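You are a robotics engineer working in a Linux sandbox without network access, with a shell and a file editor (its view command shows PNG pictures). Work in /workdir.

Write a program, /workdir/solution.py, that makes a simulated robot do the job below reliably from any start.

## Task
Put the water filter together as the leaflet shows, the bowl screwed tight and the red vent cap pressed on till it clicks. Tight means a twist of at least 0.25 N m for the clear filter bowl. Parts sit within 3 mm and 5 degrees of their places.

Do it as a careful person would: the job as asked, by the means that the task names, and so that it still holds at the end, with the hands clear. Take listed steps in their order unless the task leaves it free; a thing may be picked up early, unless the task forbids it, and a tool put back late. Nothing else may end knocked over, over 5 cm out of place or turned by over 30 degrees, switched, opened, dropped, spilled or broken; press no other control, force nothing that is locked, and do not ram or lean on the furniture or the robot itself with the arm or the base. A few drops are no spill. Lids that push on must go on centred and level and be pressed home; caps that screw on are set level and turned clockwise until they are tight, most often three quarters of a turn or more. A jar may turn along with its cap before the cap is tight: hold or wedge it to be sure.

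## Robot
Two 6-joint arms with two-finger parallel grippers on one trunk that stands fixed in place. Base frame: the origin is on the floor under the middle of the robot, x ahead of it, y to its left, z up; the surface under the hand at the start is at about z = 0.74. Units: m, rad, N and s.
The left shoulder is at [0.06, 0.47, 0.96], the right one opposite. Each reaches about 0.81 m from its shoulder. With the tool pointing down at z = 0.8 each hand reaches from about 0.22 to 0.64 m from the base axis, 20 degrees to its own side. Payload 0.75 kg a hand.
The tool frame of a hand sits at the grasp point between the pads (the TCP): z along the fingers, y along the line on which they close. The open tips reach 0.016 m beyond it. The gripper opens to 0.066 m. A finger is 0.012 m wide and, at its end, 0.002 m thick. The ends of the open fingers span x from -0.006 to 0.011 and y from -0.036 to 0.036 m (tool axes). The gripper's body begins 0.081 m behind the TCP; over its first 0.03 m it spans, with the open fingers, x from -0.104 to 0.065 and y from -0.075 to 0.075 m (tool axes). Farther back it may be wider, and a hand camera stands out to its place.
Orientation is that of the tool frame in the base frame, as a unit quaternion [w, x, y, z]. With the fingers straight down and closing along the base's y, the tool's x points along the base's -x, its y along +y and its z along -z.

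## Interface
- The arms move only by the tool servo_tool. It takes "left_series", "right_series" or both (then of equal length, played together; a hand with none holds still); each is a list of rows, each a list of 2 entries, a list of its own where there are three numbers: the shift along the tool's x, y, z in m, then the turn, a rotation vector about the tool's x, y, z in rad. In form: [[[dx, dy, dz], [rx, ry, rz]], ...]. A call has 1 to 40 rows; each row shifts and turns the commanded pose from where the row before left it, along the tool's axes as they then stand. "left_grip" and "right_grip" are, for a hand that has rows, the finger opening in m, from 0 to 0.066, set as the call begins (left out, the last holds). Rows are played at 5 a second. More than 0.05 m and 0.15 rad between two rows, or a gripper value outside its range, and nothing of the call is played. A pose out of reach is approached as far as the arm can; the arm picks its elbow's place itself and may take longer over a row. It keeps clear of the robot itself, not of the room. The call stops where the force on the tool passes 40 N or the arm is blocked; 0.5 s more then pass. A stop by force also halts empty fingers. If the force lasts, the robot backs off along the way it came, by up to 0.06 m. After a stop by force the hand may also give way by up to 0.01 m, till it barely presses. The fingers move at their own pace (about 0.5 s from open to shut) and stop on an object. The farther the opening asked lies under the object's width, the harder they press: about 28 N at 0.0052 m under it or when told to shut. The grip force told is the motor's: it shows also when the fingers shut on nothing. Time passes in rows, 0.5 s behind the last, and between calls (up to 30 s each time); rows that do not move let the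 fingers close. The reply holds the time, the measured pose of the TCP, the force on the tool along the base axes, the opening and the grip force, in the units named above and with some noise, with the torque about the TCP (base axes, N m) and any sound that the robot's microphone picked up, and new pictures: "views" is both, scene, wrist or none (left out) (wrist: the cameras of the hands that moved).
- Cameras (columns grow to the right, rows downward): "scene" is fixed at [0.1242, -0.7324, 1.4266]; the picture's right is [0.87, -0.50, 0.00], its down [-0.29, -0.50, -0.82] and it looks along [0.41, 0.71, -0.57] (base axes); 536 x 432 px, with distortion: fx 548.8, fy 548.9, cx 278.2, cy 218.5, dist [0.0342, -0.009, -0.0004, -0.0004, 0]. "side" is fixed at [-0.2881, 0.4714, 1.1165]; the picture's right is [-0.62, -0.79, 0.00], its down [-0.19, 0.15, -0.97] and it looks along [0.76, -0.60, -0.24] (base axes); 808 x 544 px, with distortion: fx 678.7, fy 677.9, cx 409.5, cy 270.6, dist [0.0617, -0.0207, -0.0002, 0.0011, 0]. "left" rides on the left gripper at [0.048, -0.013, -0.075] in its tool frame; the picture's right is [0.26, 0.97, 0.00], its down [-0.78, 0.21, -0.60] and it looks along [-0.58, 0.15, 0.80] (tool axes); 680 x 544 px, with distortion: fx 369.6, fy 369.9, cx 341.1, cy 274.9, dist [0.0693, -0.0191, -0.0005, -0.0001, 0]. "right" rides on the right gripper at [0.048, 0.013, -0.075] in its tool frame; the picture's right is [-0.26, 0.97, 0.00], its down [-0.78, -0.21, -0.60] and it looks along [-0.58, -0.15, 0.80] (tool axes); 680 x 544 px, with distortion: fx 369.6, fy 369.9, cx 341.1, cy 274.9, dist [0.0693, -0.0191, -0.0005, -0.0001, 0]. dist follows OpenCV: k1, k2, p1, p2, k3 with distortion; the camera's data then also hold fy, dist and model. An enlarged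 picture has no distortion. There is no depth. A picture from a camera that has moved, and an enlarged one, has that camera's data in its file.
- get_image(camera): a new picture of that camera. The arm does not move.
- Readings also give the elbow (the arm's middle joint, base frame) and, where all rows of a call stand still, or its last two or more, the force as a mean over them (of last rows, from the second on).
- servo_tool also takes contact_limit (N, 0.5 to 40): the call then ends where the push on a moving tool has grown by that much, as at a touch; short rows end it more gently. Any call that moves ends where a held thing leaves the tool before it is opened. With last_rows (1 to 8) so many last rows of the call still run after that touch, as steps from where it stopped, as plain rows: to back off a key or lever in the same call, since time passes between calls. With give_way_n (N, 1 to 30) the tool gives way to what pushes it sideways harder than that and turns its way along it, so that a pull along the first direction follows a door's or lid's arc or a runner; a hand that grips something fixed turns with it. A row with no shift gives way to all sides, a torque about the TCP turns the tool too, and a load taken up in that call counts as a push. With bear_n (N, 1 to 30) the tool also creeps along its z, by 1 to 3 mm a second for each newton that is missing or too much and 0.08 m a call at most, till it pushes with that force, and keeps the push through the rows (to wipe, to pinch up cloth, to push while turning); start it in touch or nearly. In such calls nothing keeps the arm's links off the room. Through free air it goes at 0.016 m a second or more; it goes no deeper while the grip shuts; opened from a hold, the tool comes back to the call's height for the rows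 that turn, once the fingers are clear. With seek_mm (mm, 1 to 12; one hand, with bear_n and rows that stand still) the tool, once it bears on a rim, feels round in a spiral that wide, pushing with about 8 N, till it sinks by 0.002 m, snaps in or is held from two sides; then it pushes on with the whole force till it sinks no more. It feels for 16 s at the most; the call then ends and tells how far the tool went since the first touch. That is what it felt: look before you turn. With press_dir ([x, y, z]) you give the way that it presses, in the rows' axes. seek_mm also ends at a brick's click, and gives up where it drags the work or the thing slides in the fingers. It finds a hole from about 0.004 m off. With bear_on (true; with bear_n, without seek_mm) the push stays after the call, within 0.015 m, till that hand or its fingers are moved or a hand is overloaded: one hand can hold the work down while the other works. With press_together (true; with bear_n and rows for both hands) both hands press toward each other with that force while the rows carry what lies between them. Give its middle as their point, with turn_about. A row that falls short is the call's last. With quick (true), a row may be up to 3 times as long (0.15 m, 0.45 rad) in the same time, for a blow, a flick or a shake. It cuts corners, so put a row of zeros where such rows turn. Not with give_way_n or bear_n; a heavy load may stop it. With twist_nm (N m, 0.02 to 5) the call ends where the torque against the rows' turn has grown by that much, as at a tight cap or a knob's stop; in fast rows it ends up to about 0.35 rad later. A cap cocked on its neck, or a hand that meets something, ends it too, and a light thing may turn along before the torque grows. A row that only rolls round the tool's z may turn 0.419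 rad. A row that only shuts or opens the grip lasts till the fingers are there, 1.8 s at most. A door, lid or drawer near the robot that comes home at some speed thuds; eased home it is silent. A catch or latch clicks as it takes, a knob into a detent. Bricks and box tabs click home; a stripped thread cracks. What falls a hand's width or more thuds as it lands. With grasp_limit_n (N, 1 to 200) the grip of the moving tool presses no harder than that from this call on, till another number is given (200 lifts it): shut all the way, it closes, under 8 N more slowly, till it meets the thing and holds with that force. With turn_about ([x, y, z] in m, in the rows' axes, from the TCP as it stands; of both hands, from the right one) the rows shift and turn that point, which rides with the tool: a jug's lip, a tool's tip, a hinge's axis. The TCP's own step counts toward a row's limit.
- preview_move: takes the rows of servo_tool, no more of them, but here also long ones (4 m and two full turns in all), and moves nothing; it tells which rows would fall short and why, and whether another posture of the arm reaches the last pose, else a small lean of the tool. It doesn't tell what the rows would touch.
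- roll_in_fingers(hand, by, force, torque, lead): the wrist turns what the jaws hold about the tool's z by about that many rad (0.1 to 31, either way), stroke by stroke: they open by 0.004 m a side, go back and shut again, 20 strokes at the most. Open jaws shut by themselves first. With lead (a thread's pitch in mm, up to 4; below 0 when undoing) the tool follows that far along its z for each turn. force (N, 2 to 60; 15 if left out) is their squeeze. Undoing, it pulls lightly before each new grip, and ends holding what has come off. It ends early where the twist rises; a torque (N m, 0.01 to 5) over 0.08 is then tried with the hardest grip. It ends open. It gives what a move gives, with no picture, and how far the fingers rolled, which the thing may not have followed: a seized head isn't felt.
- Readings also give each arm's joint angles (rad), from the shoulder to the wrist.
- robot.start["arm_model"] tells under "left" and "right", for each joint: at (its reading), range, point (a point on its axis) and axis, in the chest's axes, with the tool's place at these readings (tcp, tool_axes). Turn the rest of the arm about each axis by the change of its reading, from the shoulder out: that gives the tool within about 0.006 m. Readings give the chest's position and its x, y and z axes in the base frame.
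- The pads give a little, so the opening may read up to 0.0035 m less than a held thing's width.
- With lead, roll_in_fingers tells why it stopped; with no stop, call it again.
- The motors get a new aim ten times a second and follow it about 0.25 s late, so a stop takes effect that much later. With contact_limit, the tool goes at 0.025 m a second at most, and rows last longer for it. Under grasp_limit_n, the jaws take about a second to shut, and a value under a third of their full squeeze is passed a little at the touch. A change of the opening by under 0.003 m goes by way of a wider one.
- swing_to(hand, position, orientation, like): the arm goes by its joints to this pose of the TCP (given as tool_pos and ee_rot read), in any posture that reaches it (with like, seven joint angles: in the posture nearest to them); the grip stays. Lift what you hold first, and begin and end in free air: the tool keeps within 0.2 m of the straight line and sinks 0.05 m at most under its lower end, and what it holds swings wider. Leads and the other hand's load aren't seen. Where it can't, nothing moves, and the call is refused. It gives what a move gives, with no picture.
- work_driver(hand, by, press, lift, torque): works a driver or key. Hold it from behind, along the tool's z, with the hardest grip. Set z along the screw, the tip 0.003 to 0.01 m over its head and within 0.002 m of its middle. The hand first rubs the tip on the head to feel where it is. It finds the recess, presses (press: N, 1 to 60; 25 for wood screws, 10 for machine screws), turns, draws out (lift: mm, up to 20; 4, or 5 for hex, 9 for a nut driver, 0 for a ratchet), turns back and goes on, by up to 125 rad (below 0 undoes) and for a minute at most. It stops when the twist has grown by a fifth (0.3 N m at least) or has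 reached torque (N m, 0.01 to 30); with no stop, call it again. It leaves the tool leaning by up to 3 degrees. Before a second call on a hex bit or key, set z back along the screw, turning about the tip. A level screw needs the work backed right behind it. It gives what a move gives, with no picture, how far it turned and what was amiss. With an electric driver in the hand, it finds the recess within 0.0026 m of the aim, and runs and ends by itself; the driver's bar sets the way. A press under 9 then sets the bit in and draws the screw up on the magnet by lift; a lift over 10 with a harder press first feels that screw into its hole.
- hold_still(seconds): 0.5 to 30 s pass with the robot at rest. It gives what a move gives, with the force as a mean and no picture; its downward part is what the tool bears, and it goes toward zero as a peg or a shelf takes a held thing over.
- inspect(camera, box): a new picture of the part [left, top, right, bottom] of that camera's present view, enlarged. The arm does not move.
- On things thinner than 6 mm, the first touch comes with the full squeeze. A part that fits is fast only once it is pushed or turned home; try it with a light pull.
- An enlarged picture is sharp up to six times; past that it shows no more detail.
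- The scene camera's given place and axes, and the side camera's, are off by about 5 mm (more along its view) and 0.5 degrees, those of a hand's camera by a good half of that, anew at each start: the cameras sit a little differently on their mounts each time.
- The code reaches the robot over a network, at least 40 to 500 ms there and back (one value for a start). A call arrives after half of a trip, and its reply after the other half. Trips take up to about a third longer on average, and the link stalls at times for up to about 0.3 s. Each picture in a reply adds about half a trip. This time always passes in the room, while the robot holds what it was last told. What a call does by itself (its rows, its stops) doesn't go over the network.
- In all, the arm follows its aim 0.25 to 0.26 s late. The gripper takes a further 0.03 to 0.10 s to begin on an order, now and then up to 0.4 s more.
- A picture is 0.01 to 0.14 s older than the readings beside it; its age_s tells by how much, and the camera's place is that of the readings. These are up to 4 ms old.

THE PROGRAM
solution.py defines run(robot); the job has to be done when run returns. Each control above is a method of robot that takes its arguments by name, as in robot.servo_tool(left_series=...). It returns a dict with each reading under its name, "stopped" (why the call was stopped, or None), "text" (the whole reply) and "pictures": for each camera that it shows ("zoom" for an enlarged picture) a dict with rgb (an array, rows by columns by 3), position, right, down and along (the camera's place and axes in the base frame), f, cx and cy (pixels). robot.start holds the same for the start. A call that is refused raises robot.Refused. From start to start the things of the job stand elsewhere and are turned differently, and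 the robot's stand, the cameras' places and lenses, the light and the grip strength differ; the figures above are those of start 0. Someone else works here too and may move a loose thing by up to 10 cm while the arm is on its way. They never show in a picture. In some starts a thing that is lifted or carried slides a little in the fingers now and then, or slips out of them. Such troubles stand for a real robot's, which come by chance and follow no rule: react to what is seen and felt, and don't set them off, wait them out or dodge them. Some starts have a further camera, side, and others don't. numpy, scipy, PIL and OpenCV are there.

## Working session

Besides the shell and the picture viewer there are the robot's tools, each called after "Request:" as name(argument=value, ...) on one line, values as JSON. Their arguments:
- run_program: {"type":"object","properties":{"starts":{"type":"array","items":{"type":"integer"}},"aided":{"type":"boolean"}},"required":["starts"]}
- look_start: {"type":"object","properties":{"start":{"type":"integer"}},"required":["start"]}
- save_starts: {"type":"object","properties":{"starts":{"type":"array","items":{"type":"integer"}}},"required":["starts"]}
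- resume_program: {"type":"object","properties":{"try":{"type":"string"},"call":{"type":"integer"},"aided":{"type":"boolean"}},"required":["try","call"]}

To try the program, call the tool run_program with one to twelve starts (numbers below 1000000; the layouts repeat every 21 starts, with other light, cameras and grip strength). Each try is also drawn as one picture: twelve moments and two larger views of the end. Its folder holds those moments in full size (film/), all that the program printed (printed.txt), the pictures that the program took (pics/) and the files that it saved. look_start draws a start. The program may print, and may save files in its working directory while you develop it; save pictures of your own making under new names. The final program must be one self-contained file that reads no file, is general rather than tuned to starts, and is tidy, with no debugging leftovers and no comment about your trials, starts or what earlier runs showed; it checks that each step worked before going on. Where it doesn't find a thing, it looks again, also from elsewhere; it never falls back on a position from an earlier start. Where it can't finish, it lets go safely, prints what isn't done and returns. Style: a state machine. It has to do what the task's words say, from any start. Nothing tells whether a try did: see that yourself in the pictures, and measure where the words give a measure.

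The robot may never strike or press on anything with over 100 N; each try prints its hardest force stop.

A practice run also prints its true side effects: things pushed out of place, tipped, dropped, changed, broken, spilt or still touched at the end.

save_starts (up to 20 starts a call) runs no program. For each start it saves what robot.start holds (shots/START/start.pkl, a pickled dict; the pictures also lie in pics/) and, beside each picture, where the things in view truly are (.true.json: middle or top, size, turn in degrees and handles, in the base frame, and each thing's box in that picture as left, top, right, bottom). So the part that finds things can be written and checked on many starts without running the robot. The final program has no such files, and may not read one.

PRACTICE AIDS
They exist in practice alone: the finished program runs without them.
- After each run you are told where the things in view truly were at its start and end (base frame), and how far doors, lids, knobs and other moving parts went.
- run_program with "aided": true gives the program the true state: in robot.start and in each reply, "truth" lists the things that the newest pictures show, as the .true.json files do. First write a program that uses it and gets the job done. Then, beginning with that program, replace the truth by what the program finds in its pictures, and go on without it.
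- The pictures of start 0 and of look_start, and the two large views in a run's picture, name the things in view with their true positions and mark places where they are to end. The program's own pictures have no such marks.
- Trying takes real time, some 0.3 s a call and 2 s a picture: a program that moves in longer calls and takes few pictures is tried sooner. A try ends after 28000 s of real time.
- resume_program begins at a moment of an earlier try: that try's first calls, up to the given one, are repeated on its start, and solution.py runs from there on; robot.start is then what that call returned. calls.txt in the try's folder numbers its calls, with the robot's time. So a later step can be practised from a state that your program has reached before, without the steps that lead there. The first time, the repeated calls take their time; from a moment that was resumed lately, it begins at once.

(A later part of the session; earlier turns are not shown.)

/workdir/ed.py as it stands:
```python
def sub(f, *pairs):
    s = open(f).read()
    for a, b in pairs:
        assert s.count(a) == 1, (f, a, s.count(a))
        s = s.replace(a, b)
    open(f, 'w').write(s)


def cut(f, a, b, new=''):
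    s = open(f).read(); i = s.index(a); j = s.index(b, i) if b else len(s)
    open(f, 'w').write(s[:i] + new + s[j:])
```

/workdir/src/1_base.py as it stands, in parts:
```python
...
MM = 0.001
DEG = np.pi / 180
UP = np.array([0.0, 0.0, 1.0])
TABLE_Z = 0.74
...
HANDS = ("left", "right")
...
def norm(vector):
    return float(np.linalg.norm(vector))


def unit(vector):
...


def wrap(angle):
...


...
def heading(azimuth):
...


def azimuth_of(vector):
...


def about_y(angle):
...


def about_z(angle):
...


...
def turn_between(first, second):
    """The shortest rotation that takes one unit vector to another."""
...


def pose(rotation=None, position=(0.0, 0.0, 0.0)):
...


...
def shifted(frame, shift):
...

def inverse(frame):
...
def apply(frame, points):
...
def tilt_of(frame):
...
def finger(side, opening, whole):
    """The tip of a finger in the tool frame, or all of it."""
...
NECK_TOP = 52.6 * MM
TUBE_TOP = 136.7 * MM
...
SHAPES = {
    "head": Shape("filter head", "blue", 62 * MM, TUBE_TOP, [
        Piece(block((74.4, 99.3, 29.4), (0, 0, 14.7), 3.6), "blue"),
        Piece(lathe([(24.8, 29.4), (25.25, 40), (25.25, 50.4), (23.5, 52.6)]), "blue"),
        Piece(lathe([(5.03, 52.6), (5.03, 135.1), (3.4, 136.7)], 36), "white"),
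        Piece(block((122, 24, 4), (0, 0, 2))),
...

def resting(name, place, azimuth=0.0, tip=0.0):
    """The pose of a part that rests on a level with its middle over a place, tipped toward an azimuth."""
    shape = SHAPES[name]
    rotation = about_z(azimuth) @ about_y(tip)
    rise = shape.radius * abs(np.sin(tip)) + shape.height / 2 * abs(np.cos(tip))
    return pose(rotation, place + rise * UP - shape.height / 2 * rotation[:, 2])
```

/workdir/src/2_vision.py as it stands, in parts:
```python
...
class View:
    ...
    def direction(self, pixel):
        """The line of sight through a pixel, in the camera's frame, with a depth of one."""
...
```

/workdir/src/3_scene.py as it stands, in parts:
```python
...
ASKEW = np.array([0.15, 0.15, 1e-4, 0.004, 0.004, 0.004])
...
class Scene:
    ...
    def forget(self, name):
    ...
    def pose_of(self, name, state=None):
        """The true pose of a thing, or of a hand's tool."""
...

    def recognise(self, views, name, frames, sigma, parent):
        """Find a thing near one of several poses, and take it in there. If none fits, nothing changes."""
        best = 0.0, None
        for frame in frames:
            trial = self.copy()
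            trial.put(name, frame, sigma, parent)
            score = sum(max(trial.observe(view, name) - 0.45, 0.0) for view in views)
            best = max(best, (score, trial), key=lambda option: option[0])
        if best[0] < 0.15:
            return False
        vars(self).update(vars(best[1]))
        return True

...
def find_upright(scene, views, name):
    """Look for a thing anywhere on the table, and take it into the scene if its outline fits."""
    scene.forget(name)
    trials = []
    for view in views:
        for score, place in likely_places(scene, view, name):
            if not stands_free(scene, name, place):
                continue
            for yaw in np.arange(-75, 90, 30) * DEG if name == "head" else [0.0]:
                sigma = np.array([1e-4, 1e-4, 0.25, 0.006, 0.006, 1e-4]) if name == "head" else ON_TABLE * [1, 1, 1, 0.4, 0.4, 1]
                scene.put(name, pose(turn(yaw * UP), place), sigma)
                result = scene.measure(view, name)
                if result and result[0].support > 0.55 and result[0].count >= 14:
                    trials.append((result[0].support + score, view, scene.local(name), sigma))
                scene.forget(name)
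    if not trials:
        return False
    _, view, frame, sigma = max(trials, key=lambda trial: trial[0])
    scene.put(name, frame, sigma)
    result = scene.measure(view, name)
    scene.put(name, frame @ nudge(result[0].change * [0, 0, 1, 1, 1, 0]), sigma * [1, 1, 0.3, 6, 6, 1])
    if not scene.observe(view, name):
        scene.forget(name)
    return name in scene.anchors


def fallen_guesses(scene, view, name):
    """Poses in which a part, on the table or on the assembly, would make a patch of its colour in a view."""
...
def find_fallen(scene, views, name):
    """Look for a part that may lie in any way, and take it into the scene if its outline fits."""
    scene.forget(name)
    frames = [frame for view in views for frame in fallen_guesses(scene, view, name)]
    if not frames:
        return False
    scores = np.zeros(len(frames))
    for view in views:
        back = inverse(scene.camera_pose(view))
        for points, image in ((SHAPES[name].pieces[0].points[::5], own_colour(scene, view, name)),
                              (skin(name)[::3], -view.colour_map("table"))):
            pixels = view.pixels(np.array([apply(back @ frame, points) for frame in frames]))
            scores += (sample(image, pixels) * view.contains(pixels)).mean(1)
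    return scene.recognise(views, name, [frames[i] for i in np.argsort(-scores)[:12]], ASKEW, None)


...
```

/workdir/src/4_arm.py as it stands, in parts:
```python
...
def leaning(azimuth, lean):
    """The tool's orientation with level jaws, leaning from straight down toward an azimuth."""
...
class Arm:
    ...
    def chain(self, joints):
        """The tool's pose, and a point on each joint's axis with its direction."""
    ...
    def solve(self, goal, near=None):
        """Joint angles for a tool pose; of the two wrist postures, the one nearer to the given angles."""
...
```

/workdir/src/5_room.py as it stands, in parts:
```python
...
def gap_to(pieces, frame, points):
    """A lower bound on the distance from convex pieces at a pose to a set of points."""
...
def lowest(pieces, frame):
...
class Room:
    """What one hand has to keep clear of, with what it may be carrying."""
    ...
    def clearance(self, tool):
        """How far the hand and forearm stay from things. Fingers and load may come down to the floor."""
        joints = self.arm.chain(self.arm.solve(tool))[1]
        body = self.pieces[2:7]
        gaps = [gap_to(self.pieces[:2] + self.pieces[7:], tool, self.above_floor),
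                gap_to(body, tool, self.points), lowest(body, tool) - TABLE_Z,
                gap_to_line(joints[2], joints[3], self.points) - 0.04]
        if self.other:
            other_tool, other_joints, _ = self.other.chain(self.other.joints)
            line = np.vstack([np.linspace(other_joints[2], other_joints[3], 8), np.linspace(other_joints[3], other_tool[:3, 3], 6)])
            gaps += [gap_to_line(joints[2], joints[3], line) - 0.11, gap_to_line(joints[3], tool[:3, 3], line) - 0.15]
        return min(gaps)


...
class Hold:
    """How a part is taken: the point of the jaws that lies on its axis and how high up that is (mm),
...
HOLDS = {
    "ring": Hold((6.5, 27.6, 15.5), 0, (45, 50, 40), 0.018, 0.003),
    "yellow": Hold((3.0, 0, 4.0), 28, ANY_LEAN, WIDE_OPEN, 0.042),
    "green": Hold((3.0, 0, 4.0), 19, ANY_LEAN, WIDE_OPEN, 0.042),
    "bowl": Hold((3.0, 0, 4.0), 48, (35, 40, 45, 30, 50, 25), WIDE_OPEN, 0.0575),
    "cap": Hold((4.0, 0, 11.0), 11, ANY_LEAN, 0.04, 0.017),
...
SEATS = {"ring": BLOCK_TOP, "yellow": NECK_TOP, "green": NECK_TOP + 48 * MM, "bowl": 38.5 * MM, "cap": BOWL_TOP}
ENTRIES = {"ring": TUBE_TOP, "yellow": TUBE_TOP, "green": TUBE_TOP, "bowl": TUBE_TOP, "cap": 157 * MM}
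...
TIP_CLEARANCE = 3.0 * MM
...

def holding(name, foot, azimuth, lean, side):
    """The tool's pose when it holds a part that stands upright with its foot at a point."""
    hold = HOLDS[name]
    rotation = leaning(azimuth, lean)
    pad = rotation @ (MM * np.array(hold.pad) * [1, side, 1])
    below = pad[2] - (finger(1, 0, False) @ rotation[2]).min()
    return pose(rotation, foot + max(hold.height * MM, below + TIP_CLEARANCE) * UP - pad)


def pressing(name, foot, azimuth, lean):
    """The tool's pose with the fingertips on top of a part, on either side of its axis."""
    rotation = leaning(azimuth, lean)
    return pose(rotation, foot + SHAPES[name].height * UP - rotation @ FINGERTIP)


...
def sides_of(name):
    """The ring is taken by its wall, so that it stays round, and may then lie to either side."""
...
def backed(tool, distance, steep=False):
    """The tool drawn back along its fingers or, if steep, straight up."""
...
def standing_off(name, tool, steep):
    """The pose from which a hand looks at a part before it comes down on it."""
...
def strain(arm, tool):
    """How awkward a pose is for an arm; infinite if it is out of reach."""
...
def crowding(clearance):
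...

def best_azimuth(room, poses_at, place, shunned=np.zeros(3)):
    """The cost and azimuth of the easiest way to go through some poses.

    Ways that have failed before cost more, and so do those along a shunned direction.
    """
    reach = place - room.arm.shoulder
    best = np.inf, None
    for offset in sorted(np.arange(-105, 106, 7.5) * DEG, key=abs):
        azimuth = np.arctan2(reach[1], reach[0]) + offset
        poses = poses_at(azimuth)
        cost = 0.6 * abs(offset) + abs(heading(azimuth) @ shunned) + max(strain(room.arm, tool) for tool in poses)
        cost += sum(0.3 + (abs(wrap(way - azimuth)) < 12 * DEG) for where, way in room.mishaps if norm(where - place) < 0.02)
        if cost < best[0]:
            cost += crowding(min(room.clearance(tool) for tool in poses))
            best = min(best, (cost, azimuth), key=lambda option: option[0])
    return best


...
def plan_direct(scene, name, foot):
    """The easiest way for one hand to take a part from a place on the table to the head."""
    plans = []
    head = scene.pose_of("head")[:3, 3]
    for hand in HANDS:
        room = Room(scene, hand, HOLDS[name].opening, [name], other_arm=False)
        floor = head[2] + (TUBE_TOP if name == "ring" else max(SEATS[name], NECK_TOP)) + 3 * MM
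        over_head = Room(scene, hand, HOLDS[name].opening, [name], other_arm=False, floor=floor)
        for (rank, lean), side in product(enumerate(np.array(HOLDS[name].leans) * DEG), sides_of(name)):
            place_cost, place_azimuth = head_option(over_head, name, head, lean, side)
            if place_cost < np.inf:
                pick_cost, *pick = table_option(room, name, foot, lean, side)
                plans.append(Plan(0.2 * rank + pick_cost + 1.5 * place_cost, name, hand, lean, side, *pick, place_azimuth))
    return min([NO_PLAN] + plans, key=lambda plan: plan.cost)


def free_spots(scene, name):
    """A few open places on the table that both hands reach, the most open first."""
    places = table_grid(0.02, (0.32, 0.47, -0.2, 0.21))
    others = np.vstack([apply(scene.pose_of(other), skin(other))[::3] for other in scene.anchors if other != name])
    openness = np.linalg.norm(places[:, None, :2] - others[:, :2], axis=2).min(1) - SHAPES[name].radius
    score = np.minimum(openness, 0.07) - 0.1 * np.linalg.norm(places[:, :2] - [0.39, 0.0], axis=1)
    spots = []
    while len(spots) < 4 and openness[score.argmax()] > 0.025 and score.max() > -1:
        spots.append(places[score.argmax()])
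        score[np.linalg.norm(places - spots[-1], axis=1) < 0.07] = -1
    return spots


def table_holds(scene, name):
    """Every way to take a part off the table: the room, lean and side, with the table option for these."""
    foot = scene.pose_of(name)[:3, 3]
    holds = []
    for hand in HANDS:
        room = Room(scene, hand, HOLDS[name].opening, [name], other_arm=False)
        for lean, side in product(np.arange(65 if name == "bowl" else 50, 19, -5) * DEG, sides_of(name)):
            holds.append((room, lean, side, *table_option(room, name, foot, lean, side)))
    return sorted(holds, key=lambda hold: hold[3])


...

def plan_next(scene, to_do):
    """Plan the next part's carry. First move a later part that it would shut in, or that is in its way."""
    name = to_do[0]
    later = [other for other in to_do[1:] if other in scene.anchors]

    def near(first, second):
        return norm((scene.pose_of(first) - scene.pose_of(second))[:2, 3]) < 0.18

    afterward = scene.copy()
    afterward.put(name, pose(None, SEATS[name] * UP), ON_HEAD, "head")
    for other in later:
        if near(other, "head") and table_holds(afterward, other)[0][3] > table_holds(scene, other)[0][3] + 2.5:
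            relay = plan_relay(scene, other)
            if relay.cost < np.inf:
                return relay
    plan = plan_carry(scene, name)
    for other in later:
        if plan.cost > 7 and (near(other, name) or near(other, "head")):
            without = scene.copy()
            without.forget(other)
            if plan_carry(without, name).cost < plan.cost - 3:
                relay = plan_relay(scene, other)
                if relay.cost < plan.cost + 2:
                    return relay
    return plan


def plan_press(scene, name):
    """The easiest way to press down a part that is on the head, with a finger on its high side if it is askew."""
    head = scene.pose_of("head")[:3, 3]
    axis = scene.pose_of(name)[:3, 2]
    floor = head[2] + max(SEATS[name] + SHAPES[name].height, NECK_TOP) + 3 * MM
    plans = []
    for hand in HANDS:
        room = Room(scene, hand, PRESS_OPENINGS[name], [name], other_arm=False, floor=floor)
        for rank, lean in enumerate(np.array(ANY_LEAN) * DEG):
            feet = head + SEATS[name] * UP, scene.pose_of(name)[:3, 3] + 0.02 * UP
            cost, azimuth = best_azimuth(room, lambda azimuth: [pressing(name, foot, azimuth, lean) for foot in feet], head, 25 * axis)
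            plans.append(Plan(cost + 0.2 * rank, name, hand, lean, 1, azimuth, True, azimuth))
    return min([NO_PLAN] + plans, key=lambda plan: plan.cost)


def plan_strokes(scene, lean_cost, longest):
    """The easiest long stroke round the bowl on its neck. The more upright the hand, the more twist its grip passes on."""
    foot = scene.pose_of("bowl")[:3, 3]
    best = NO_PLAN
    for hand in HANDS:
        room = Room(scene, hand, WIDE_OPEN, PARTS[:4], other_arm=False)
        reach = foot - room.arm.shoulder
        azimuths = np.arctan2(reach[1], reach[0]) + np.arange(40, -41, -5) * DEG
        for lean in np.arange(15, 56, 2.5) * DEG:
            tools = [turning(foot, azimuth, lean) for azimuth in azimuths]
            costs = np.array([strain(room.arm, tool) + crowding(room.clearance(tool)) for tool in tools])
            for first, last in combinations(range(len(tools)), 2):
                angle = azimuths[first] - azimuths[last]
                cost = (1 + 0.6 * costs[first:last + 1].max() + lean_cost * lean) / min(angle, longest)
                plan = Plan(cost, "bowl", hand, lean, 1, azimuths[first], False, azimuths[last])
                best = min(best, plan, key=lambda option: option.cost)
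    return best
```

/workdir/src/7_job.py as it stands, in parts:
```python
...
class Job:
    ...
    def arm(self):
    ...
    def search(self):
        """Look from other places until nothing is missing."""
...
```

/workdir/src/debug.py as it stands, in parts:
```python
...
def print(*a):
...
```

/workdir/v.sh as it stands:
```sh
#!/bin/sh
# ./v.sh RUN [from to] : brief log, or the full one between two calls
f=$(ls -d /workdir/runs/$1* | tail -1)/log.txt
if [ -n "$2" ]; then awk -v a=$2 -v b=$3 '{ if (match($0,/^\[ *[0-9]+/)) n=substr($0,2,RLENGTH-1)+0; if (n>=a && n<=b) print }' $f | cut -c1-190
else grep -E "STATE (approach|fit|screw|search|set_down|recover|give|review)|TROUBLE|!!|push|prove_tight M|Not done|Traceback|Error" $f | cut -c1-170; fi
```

```bash
cd /workdir && grep -n -B3 -A8 "take that pose" runs/046_start2020/log.txt | cut -c1-260 | head -40; grep -h "DROP" runs/047*/log.txt | cut -c1-150 | grep ring; ./v.sh 046_start2030 130 150
```

```text
304-[128 276.6]      obs bowl right ok sup 0.85 n 181 sur 1.1 d(mm) [-1.3  0.2  1. ] rot 0.2
305-[128 276.6]   >> bowl est [ 478.8 -284.2  828.7] tilt 0.0 foot-head [ -91.4 -282.4   29.4] | true(128) [ 479. -282.  829.] tilt 0 yaw -54.0
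306-[128 276.6] STATE carry bowl right 
307:[129 279.0]    !! servo_tool ["right hand out of reach, approached as far as the arm can: row 4 (row 4: the arm can't take that pose from thi"]
308-[129 279.0]    mv right to [519. -49. 944.] err [ -25.2 -137.5  -73.6] deg [  6.8   3.5 -17.3] b [ 0.1 -0.2 -0.9] F [-9 -4  4] M [ 0.   -0.23 -0.2 ] op 57.6/34
309-[129 279.0] TROUBLE in carry the right hand was stopped on its way
310-[129 279.0] PRINT Setback: the right hand was stopped on its way.
311-[129 279.0] STATE recover bowl right 
312-[129 279.0] STATE put_back bowl right 
313-[129 279.0] STATE set_down bowl right 
314-[131 283.5]    mv right to [420.  60. 823.] err [ 0.5 -0.4 -1.8] deg [-0.4  0.2 -0.2] b [0. 0. 0.] F [ 3  7 -3] M [-0.21 -0.01 -0.14] op 57.6/33
315-[131 283.5]    travel right q [ 1.04  0.8   1.34  2.41 -0.33 -2.22] op 57.6 cpu 0.1
[107 252.6] PRINT DROP 6 ring call 0 [431. -60. 744.] tilt 0 yaw 61.0 rel [-87.  -8.   4.]
[126 298.9] PRINT DROP 7 ring call 0 [409.  -6. 744.] tilt 0 yaw 62.0 rel [-109.   46.    4.]
[ 90 181.8] PRINT DROP 5 ring call 0 [422. 238. 744.] tilt 0 yaw 118.0 rel [-97.  89.   4.]
[125 280.5] PRINT DROP 7 ring call 0 [ 471. -150.  744.] tilt 0 yaw -171.0 rel [ -49. -103.    4.]
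[144 321.2] PRINT DROP 8 ring call 0 [ 475. -152.  744.] tilt 0 yaw -172.0 rel [ -45. -105.    4.]
[106 204.4] PRINT DROP 6 ring call 0 [502. -94. 744.] tilt 0 yaw 118.0 rel [-68. -93.   4.]
[125 244.3] PRINT DROP 7 ring call 0 [570.   1. 788.] tilt 18 yaw 159.0 rel [-0.  2. 48.]
[117 243.7] PRINT DROP 6 ring call 0 [453. 155. 744.] tilt 0 yaw 128.0 rel [-68. 153.   4.]
[134 275.8] PRINT DROP 7 ring call 0 [455. 100. 744.] tilt 0 yaw 110.0 rel [-66.  98.   4.]
[ 95 207.0] PRINT DROP 5 ring call 0 [478. 186. 744.] tilt 0 yaw 139.0 rel [-85. 136.   4.]
[115 248.8] PRINT DROP 6 ring call 0 [412. 113. 744.] tilt 0 yaw 169.0 rel [-152.   64.    4.]
[130 261.5]      obs head right ok sup 0.89 n 24 sur 1.3 d(mm) [-2.1 -0.4 -0.7] rot 0.1
[130 261.5]      obs bowl right ok sup 0.85 n 163 sur 1.2 d(mm) [ 0.3  1.2 -0.1] rot 0.1
[131 264.7]    mv right to [ 352. -271.  863.] err [1.1 1.8 0.7] deg [ 0.2 -0.2 -0. ] b [0. 0. 0.] F [ 0  0 -1] M [-0.14 -0.05 -0.03] op 65.8/0
[132 267.3]    mv right to [ 351. -272.  862.] err [1.4 0.6 1.4] deg [ 0.4 -0.3 -0.3] b [-0.6 -0.9 -0.4] F [ 1 -1  0] M [0.16 0.02 0.04] op 65.8/0
[133 268.1]      obs head right ok sup 0.91 n 21 sur 0.4 d(mm) [-0.2  0.1 -0.1] rot 0.0
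[133 268.1]      obs bowl right ok sup 0.85 n 179 sur 1.0 d(mm) [-0.1 -0.1 -0. ] rot 0.1
[134 271.2]    mv right to [ 399. -265.  792.] err [0.3 1.3 1. ] deg [ 0.2 -0.1 -0.1] b [-1.  -0.7 -0.9] F [-3 -1 -1] M [-0.21 -0.22 -0.08] op 65.8/0
[134 271.2]   >> bowl est [ 399.7 -264.2  799.3] tilt 0.0 foot-head [-118.3 -214.6   -0. ] | true(134) [ 402. -265.  799.] tilt 0 yaw 39.0
[134 271.2] STATE lift bowl right 
[136 274.4]    mv right to [ 400. -263.  823.] err [ 0.8  1.9 -0.1] deg [ 0.3  0.1 -0.1] b [-0.6 -1.  -1. ] F [ 6  5 -4] M [-0.07  0.01 -0.14] op 57.1/33
[137 275.3]      obs head right ok sup 1.00 n 19 sur 0.2 d(mm) [ 0.1 -0.1 -0. ] rot 0.0
[137 275.3]      obs bowl right NO sup 0.33 n 62 sur 1.5 d(mm) [1.4 0.9 0.1] rot 0.5
[137 275.3]      obs bowl right NO sup 0.36 n 51 sur 1.7 d(mm) [ 3.2 -1.1 -6.1] rot 5.6
[138 275.3]      obs head left* ok sup 0.77 n 86 sur 0.7 d(mm) [ 0.2 -0.   0.3] rot 0.0
[138 275.3]      obs yellow left* ok sup 0.96 n 64 sur 1.2 d(mm) [0.2 0.1 0.2] rot 0.0
[138 275.3]      obs green left* ok sup 0.97 n 78 sur 1.1 d(mm) [-0.3  0.   0.3] rot 0.1
[138 275.3]      obs bowl left* ok sup 0.63 n 31 sur 0.7 d(mm) [0.6 1.3 0.4] rot 0.1
[138 275.3]   >> bowl est [ 400.9 -262.4  829. ] tilt 0.2 foot-head [-117.1 -212.5   29.7] | true(138) [ 403. -262.  809.] tilt 1 yaw 42.0
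[138 275.3] STATE carry bowl right 
[139 280.0]    mv right to [466. -96. 944.] err [-0.9 -0.5 -0.1] deg [-0.3  0.2  0.2] b [-0.6 -1.  -1. ] F [-4 -3 -4] M [ 0.09 -0.25 -0.03] op 57.1/34
[139 280.0]    travel right q [0.72 0.35 1.6  0.05 0.6  0.04] op 57.1 cpu 0.1
[140 280.8]      obs green right ok sup 0.89 n 24 sur 0.4 d(mm) [ 0.1 -0.2 -0.1] rot 0.0
[140 280.8]      obs bowl right NO sup 0.46 n 68 sur 1.7 d(mm) [ 0.6  1.3 -1.2] rot 0.4
[140 280.8]      obs bowl right ok sup 0.79 n 65 sur 3.8 d(mm) [ -4.3   3.7 -16.2] rot 6.5
[140 280.8]   >> bowl est [453.3 -98.8 933.6] tilt 6.3 foot-head [-58.5 -47.5 134.7] | true(140) [468. -96. 926.] tilt 0 yaw 76.0
[140 280.8] TROUBLE in carry the clear filter bowl has slid in the fingers
[140 280.8] PRINT Setback: the clear filter bowl has slid in the fingers.
[140 280.8] STATE recover bowl right 
[140 280.8] STATE put_back bowl right 
[140 280.8] STATE set_down bowl right 
[141 284.6]    mv right to [331.  67. 838.] err [-4.3 -0.1 -1.4] deg [-0.1  0.2  0. ] b [0. 0. 0.] F [-4 -8 -2] M [ 0.24 -0.08 -0.09] op 57.1/33
[141 284.6]    travel right q [ 1.07  0.69  1.36  0.16  0.59 -0.04] op 57.1 cpu 0.1
[142 285.4]      obs bowl right ok sup 0.88 n 83 sur 1.9 d(mm) [ 0.4 -0.2 -1.3] rot 0.8
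[142 285.4]   >> bowl est [315.3  59.4 827.5] tilt 0.6 foot-head [-202.2  109.4   28.2] | true(142) [329.  67. 818.] tilt 6 yaw 97.0
[143 288.4]    mv right to [332.  67. 817.] err [-0.2  2.4  4.6] deg [ 0.6 -0.5  0. ] b [0. 0. 0.] F [ 0 -2  0] M [ 0.32 -0.14 -0.06] op 57.1/33
[144 290.8]    mv right to [332.  66. 814.] err [-0.4  2.   6.6] deg [ 0.6 -0.5  0.1] b [ 0.1 -1.2 -2.3] F [-5 -8  1] M [ 0.33 -0.09 -0.06] op 57.1/32
[145 293.0]    mv right to [332.  65. 812.] err [0.8 2.6 9. ] deg [ 0.8 -0.2 -0.1] b [ 0.2 -1.6 -4.5] F [-2 -4  4] M [-0.16  0.13  0.  ] op 57.1/33
[146 295.4]    mv right to [332.  65. 812.] err [0.9 3.  9.4] deg [ 0.8 -0.6  0.2] b [-0.3 -2.1 -5. ] F [2 3 4] M [-0.3   0.07  0.04] op 57.1/33
[147 297.9]    mv right to [331.  65. 812.] err [1.5 3.3 9.5] deg [ 0.7 -0.5  0.2] b [-0.6 -2.5 -5. ] F [ -6 -10   2] M [ 0.28 -0.22 -0.05] op 57.1/33
[148 300.5]    mv right to [331.  64. 802.] err [ 4.   7.5 18.8] deg [ 2.  -1.2  0.1] b [-1.1 -2.9 -5. ] F [-1 -1  7] M [ 0.18 -0.21 -0.1 ] op 57.1/33
```

```bash
cd /workdir && cat > tmp/c.py <<'E'
import glob,re,collections
C=collections.Counter()
for f in sorted(glob.glob('runs/04[56]*/log.txt')):
    st=None
    for l in open(f):
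        m=re.search(r'STATE (\w+) (\w+) (\w+)',l)
        if m: st=m.groups()
        m=re.search(r'obs (\w+) (\w+)(\*?) (ok|NO) sup ([\d.]+) n (\d+) sur ([\d.]+)',l)
        if m and st and st[0] in('lift','carry','fit_ring','fit_cartridge','fit_bowl','fit_cap','set_down') and m[1]==st[1]:
            own=m[2]==st[2]
            C[m[1],own,m[4]]+=1
            if own and m[4]=='NO': print(f[5:18],st[0],l.strip()[:120])
print(sorted(C.items()))
E
python3 tmp/c.py
```

```text
045_start1003 fit_bowl [127 267.0]      obs bowl left NO sup 0.84 n 72 sur 3.8 d(mm) [ 1.3 -1.9 -3.2] rot 0.7
045_start1003 fit_bowl [127 267.0]      obs bowl left NO sup 0.16 n 18 sur 4.2 d(mm) [ -2.7   1.5 -13. ] rot 21.7
045_start1004 lift [ 46 122.0]      obs yellow right NO sup 0.91 n 140 sur 5.8 d(mm) [-7.   0.1  0. ] rot 0.7
045_start1005 carry [135 382.9]      obs bowl right NO sup 0.53 n 87 sur 0.5 d(mm) [-0.2  0.1  0.2] rot 0.2
045_start1005 carry [135 382.9]      obs bowl right NO sup 0.54 n 97 sur 0.3 d(mm) [ 0.5  0.2 -0.4] rot 2.0
045_start1006 carry [ 19  59.9]      obs ring right NO sup 0.87 n 203 sur 3.6 d(mm) [-0.1 -1.7  0.1] rot 1.9
046_start2019 lift [ 83 189.2]      obs green left NO sup 0.21 n 26 sur 0.8 d(mm) [ 0.1  0.5 -0.5] rot 0.8
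046_start2019 lift [101 223.7]      obs green left NO sup 0.17 n 21 sur 2.4 d(mm) [-2.7  0.9 -0.4] rot 1.5
046_start2021 carry [ 20  59.5]      obs ring left NO sup 0.03 n 7 sur 0.6 d(mm) [-0.3  1.5  0.6] rot 0.1
046_start2023 fit_cartridge [113 265.6]      obs green left NO sup 0.96 n 104 sur 3.5 d(mm) [ 0.   0.  -0.2] rot 2.2
046_start2023 carry [135 307.1]      obs bowl right NO sup 0.38 n 55 sur 1.2 d(mm) [-0.5 -0.5  0.8] rot 0.5
046_start2023 carry [166 371.9]      obs bowl right NO sup 0.47 n 74 sur 1.2 d(mm) [ 0.8  0.5 -0.9] rot 0.0
046_start2024 carry [ 26  78.0]      obs ring left NO sup 0.99 n 180 sur 5.5 d(mm) [ 0.5 -0.2 -1.1] rot 2.9
046_start2025 carry [ 54 128.1]      obs yellow left NO sup 0.27 n 35 sur 1.0 d(mm) [ 0.4 -0.7 -0.7] rot 0.1
046_start2025 fit_bowl [130 286.4]      obs bowl right NO sup 0.76 n 122 sur 3.7 d(mm) [ 1.1  0.3 -2. ] rot 0.7
046_start2025 fit_bowl [130 286.4]      obs bowl right NO sup 0.31 n 16 sur 2.3 d(mm) [-0.1 -0.5 -5.5] rot 13.8
046_start2030 lift [ 45 100.2]      obs yellow right NO sup 0.35 n 50 sur 1.6 d(mm) [-0.9 -1.3 -0.7] rot 0.5
046_start2030 lift [ 45 100.2]      obs yellow right NO sup 0.38 n 58 sur 2.0 d(mm) [-0.9 -1.3 -9.7] rot 0.3
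046_start2030 lift [137 275.3]      obs bowl right NO sup 0.33 n 62 sur 1.5 d(mm) [1.4 0.9 0.1] rot 0.5
046_start2030 lift [137 275.3]      obs bowl right NO sup 0.36 n 51 sur 1.7 d(mm) [ 3.2 -1.1 -6.1] rot 5.6
046_start2030 carry [140 280.8]      obs bowl right NO sup 0.46 n 68 sur 1.7 d(mm) [ 0.6  1.3 -1.2] rot 0.4
046_start2031 fit_ring [ 24  73.7]      obs ring right NO sup 0.75 n 157 sur 5.7 d(mm) [ 0.3  0.1 -1.3] rot 2.6
046_start2031 fit_ring [ 28  81.2]      obs ring right NO sup 0.92 n 199 sur 5.6 d(mm) [ 0.4  0.8 -1.2] rot 2.9
046_start2031 fit_ring [ 31  86.5]      obs ring right NO sup 0.90 n 188 sur 4.7 d(mm) [-0.   0.4  0.5] rot 2.6
[(('bowl', False, 'NO'), 4), (('bowl', False, 'ok'), 80), (('bowl', True, 'NO'), 11), (('bowl', True, 'ok'), 115), (('cap', False, 'ok'), 37), (('cap', True, 'ok'), 67), (('green', False, 'ok'), 32), (('green', True, 'NO'), 3), (('green', True, 'ok'), 67), (('ring', False, 'NO'), 7), (('ring', False, 'ok'), 57), (('ring', True, 'NO'), 6), (('ring', True, 'ok'), 92), (('yellow', False, 'NO'), 1), (('yellow', False, 'ok'), 36), (('yellow', True, 'NO'), 4), (('yellow', True, 'ok'), 69)]
```

```bash
cd /workdir && mkdir -p bak/047 && cp src/*.py bak/047/ && cat > tmp/p.py <<'E'
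from ed import *
sub('src/1_base.py',
("""def resting(name, place,""", """def middle_of(name, frame):
    return apply(frame, SHAPES[name].height / 2 * UP)


def resting(name, place,"""),
("""    return pose(rotation, place + rise * UP - shape.height / 2 * rotation[:, 2])
""", """    return pose(rotation, place + rise * UP - shape.height / 2 * rotation[:, 2])


def let_down(name, frame):
    \"\"\"The pose in which a part would rest on the table below a pose: on its foot, its side or its top.\"\"\"
    x, y, _ = middle_of(name, frame)
    return resting(name, [x, y, TABLE_Z], azimuth_of(frame[:3, 2]), round(tilt_of(frame) / (90 * DEG)) * 90 * DEG)
"""))

sub('src/3_scene.py',
('''    def recognise(self, views, name, frames, sigma, parent):
        """Find a thing near one of several poses, and take it in there. If none fits, nothing changes."""
        best = 0.0, None
        for frame in frames:
''', '''    def recognise(self, views, name, guesses, parent):
        """Find a thing by one of several (pose, sigma) guesses, and take it in there. If none fits, nothing changes."""
        best = 0.0, None
        for frame, sigma in guesses:
'''),
('''    scene.forget(name)
    frames = [frame for view in views for frame in fallen_guesses(scene, view, name)]
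    if not frames:
        return False
    scores = np.zeros(len(frames))
    for view in views:
''', '''    guesses = [(scene.pose_of(name), 0.3 * ASKEW)] if find_upright(scene, views, name) else []
    scene.forget(name)
    frames = [frame for view in views for frame in fallen_guesses(scene, view, name)]
    scores = np.zeros(len(frames))
    for view in views if frames else []:
'''),
("    return scene.recognise(views, name, [frames[i] for i in np.argsort(-scores)[:12]], ASKEW, None)",
 "    return scene.recognise(views, name, guesses + [(frames[i], ASKEW) for i in np.argsort(-scores)[:12]], None)"))

sub('src/5_room.py',
('''        """How far the hand and forearm stay from things. Fingers and load may come down to the floor."""
        joints = self.arm.chain(self.arm.solve(tool))[1]
        body = self.pieces[2:7]
        gaps = [gap_to(self.pieces[:2] + self.pieces[7:], tool, self.above_floor),
                gap_to(body, tool, self.points), lowest(body, tool) - TABLE_Z,
''', '''        """How far the hand and forearm stay from things. Fingers and load may pass those below the floor."""
        joints = self.arm.chain(self.arm.solve(tool))[1]
        body, ends = self.pieces[2:7], self.pieces[:2] + self.pieces[7:]
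        gaps = [gap_to(ends, tool, self.above_floor), lowest(ends, tool) - TABLE_Z + 0.013,
                gap_to(body, tool, self.points), lowest(body, tool) - TABLE_Z,
'''),
('"ring": Hold((6.5, 27.6, 15.5), 0,', '"ring": Hold((6.5, 27.6, 15.5), 5,'))
cut('src/5_room.py', 'def holding(', 'def pressing(', '''def holding(name, frame, azimuth, lean, side):
    """The tool's pose when it holds a part that rests at a pose. The fingertips keep above what it rests on."""
    x, y, z = MM * np.array(HOLDS[name].pad)
    rotation = leaning(azimuth, lean)
    point = apply(frame, HOLDS[name].height * MM * UP) - side * y * unit(np.cross(frame[:3, 2], heading(azimuth)))
    tool = pose(rotation, point - rotation @ [x, 0, z])
    tips = apply(tool, finger(1, 0, False))[:, 2].min()
    return shifted(tool, max(lowest(SHAPES[name].pieces[:1], frame) + TIP_CLEARANCE - tips, 0.0) * UP)


def bringing(local, frame, azimuth):
    """The tool's pose, turned to an azimuth, that brings a part to a pose. Local is how the part sits in the hand."""
    x, _, z = about_z(-azimuth) @ frame[:3, 2]
    rotation = about_z(azimuth) @ about_y(np.arctan2(x, z) - np.arctan2(local[0, 2], local[2, 2]))
    rotation = turn_between(rotation @ local[:3, 2], frame[:3, 2]) @ rotation
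    return pose(rotation, frame[:3, 3] - rotation @ local[:3, 3])


''')
cut('src/5_room.py', 'def best_azimuth(', 'def free_spots(', '''def best_azimuth(room, poses_at, name, frame, shunned=np.zeros(3)):
    """The cost and azimuth of the easiest way to go through some poses at a part. The jaws go across one that lies.

    Ways that have failed before cost more, and so do those along a shunned direction.
    """
    place = frame[:3, 3]
    ahead = azimuth_of(place - room.arm.shoulder)
    if name != "ring" and abs(frame[2, 2]) < 0.95:
        offsets = wrap(azimuth_of(frame[:3, 2]) + np.array([0.0, np.pi]) - ahead)
    else:
        offsets = np.arange(-105, 106, 7.5) * DEG
        ahead += np.pi * (poses_at(ahead)[0][:3, 2] @ heading(ahead) < 0)
    best = np.inf, None
    for offset in sorted(offsets, key=abs):
        azimuth = ahead + offset
        poses = poses_at(azimuth)
        cost = 0.6 * abs(offset) + abs(heading(azimuth) @ shunned) + max(strain(room.arm, tool) for tool in poses)
        cost += sum(0.3 + (abs(wrap(way - azimuth)) < 12 * DEG) for where, way in room.mishaps if norm(where - place) < 0.02)
        if cost < best[0]:
            cost += crowding(min(room.clearance(tool) for tool in poses))
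            best = min(best, (cost, azimuth), key=lambda option: option[0])
    return best


@dataclass
class Plan:
    """One carry of a part: to the head, or to a pose of rest on the table."""
    cost: float
    name: str
    hand: str
    lean: float
    side: int
    pick_azimuth: float
    steep: bool
    place_azimuth: float
    rest: np.ndarray = None


NO_PLAN = Plan(np.inf, None, None, 0.0, 0, 0.0, False, 0.0)


def table_option(room, name, frame, lean, side):
    """The cost and azimuth of the easiest way to a part that rests at a pose, and whether that way is steep."""
    def option(steep):
        def poses_at(azimuth):
            tool = holding(name, frame, azimuth, lean, side)
            return [tool, backed(tool, 0.015, steep), backed(tool, 0.035, steep), standing_off(name, tool, steep), backed(tool, 0.03, True)]

        cost, azimuth = best_azimuth(room, poses_at, name, frame)
        return cost + steep, azimuth, steep

    along = option(False)
    return along if along[0] < 2.5 or abs(lean) > 41 * DEG else min(along, option(True), key=lambda way: way[0])


def head_option(room, name, head, lean, side):
    def poses_at(azimuth):
        seated = holding(name, shifted(head, max(SEATS[name], NECK_TOP * (name == "ring")) * UP), azimuth, lean, side)
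        return [seated, backed(seated, 0.04), holding(name, shifted(head, (ENTRIES[name] + 0.012) * UP), azimuth, lean, side)]

    return best_azimuth(room, poses_at, name, head)


def plan_direct(scene, name, frame):
    """The easiest way for one hand to take a part that stands at a pose to the head."""
    plans = []
    head = scene.pose_of("head")
    for hand in HANDS:
        room = Room(scene, hand, HOLDS[name].opening, [name], other_arm=False)
        floor = head[2, 3] + (TUBE_TOP if name == "ring" else max(SEATS[name], NECK_TOP)) + 3 * MM
        over_head = Room(scene, hand, HOLDS[name].opening, [name], other_arm=False, floor=floor)
        for (rank, lean), side in product(enumerate(np.array(HOLDS[name].leans) * DEG), sides_of(name)):
            place_cost, place_azimuth = head_option(over_head, name, head, lean, side)
            if place_cost < np.inf:
                pick_cost, *pick = table_option(room, name, frame, lean, side)
                plans.append(Plan(0.2 * rank + pick_cost + 1.5 * place_cost, name, hand, lean, side, *pick, place_azimuth))
    return min([NO_PLAN] + plans, key=lambda plan: plan.cost)


''')
cut('src/5_room.py', 'def table_holds(', 'def plan_next(', '''def table_holds(scene, name, leans=None):
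    """Every way to take a part from where it is, the easiest first: room, lean and side, with their table option."""
    holds = []
    leans = leans or range(65 if name == "bowl" else 50, 19, -5)
    for hand in HANDS:
        room = Room(scene, hand, HOLDS[name].opening, [name], other_arm=False)
        for lean, side in product(np.array(leans) * DEG, sides_of(name)):
            holds.append((room, lean, side, *table_option(room, name, scene.pose_of(name), lean, side)))
    return sorted(holds, key=lambda hold: hold[3])


def plan_relay(scene, name):
    """The easiest way to take a part to a free spot on the table, from which it can go on to the head."""
    best = NO_PLAN
    holds = table_holds(scene, name)
    for spot in free_spots(scene, name):
        rest = resting(name, spot)
        onward = plan_direct(scene, name, rest).cost
        for room, lean, side, pick_cost, *pick in holds:
            if onward + pick_cost < best.cost:
                place_cost, place_azimuth, _ = table_option(room, name, rest, lean, side)
                plan = Plan(onward + pick_cost + place_cost, name, room.arm.hand, lean, side, *pick, place_azimuth, rest)
                best = min(best, plan, key=lambda option: option.cost)
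    return best


def best_rest(room, name, local, spots):
    """The cost, azimuth and pose of the easiest way to put down a held part: upright or, failing that, top toward the robot."""
    def option(spot, tip):
        def poses_at(azimuth):
            tool = bringing(local, rest, azimuth)
            return [tool, backed(tool, 0.03, steep=True), backed(tool, 0.06)]

        rest = resting(name, spot, azimuth_of(room.arm.shoulder - spot), tip)
        cost, azimuth = best_azimuth(room, poses_at, name, rest)
        return cost + 5 * tip, azimuth, rest

    options = [option(spot, tip * DEG) for spot in spots for tip in ((0,) if name == "ring" else (0, 90))]
    return min([(np.inf, None, None)] + options, key=lambda way: way[0])


def plan_righting(scene, name):
    """The easiest way to get a part that has fallen to stand on the table again, or one step nearer to that."""
    best = NO_PLAN
    frame, spots = scene.pose_of(name), free_spots(scene, name)
    for room, lean, side, pick_cost, pick_azimuth, steep in table_holds(scene, name, range(-60, 61, 10)):
        if pick_cost < best.cost:
            local = inverse(holding(name, frame, pick_azimuth, lean, side)) @ frame
            place_cost, *place = best_rest(room, name, local, spots)
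            plan = Plan(pick_cost + place_cost, name, room.arm.hand, lean, side, pick_azimuth, steep, *place)
            best = min(best, plan, key=lambda option: option.cost)
    return best


def plan_carry(scene, name):
    """Plan to take a part to the head or, where that is awkward, first to a better spot."""
    direct = plan_direct(scene, name, scene.pose_of(name))
    relay = plan_relay(scene, name) if direct.cost > 5 else NO_PLAN
    return relay if relay.cost + 3 < direct.cost else direct


''')
sub('src/5_room.py',
('''    head = scene.pose_of("head")[:3, 3]
    axis = scene.pose_of(name)[:3, 2]
    floor = head[2] + max(SEATS[name] + SHAPES[name].height, NECK_TOP) + 3 * MM
''', '''    head, frame = scene.pose_of("head"), scene.pose_of(name)
    floor = head[2, 3] + max(SEATS[name] + SHAPES[name].height, NECK_TOP) + 3 * MM
    feet = apply(head, SEATS[name] * UP), frame[:3, 3] + 0.02 * UP
'''),
('''            feet = head + SEATS[name] * UP, scene.pose_of(name)[:3, 3] + 0.02 * UP
            cost, azimuth = best_azimuth(room, lambda azimuth: [pressing(name, foot, azimuth, lean) for foot in feet], head, 25 * axis)
''', '''            cost, azimuth = best_azimuth(room, lambda azimuth: [pressing(name, foot, azimuth, lean) for foot in feet],
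                                         name, head, shunned=25 * frame[:3, 2])
'''),
('''        reach = foot - room.arm.shoulder
        azimuths = np.arctan2(reach[1], reach[0]) + np.arange''', '''        azimuths = azimuth_of(foot - room.arm.shoulder) + np.arange'''))
E
python3 tmp/p.py && grep -n "spot\|holding(" src/7_job.py src/debug.py t11.py t16.py | cut -c1-170; cat t16.py
```

```text
src/7_job.py:213:            return holding(name, self.scene.pose_of(name)[:3, 3], self.plan.pick_azimuth, self.plan.lean, self.plan.side)
src/7_job.py:241:        return self.carry if self.plan.spot is None else self.set_down
src/7_job.py:244:        """Stand the held part on its spot on the table."""
src/7_job.py:245:        name, hand, spot = self.plan.name, self.plan.hand, self.plan.spot
src/7_job.py:246:        if norm(self.scene.pose_of(name)[:3, 3] - spot) > 0.035:
src/7_job.py:247:            self.cell.travel(hand, self.carrying(spot + 0.03 * UP))
src/7_job.py:250:            self.cell.settle(hand, self.carrying(spot + 0.008 * UP), 2 * MM)
src/7_job.py:251:        self.cell.move(hand, shifted(self.carrying(spot - 0.002 * UP), self.arm.bias), step=0.003)
src/7_job.py:459:        """Take the held part clear of the assembly and choose a spot to put it down, so as to take it afresh."""
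src/7_job.py:469:            options = [(*best_azimuth(room, lambda azimuth: [self.carrying(spot + rise * UP, azimuth) for rise in (0, 0.03)], spot), spot)
src/7_job.py:470:                       for spot in free_spots(self.scene, name)]
src/7_job.py:471:        cost, azimuth, spot = min([(np.inf, None, None)] + options, key=lambda option: option[0])
src/7_job.py:474:        self.plan = replace(self.plan, place_azimuth=azimuth, spot=spot)
src/debug.py:157:            say('STATE', n, p.name, p.hand, ('cost %.1f lean %d side %d az %d %d spot %s' % (p.cost, round(p.lean / DEG), p.side, p.pick_azimuth / DEG, p
t11.py:10:        else: out.append('%s%s %s%d/%d %.1f'%(p.name[0],'*' if p.spot is not None else '',p.hand[0],round(p.lean/DEG),p.pick_azimuth/DEG,p.cost))
t11.py:11:        if p.spot is not None: sc.put(p.name,pose(None,p.spot),ON_TABLE)
from lay import *
for s in range(21):
    sc=true_scene(s)
    for n in PARTS[:4]: sc.put(n,pose(None,SEATS[n]*UP),ON_HEAD,'head')
    out=[]
    for a in ((1.0,np.pi),(12.0,45*DEG)):
        p=plan_strokes(sc,*a); arm=sc.arms[p.hand]; foot=sc.pose_of('bowl')[:3,3]
        T=[turning(foot,z,p.lean) for z in np.linspace(p.pick_azimuth,p.place_azimuth,9)]
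        out.append('%s lean %.1f arc %d stretch %.3f pitch %.2f'%(p.hand,p.lean/DEG,round((p.pick_azimuth-p.place_azimuth)/DEG),max(arm.stretch(t) for t in T),min(abs(arm.solve(t)[4]) for t in T)))
    print(s,np.round(sc.pose_of('head')[:2,3],2),' | '.join(out),flush=True)
```

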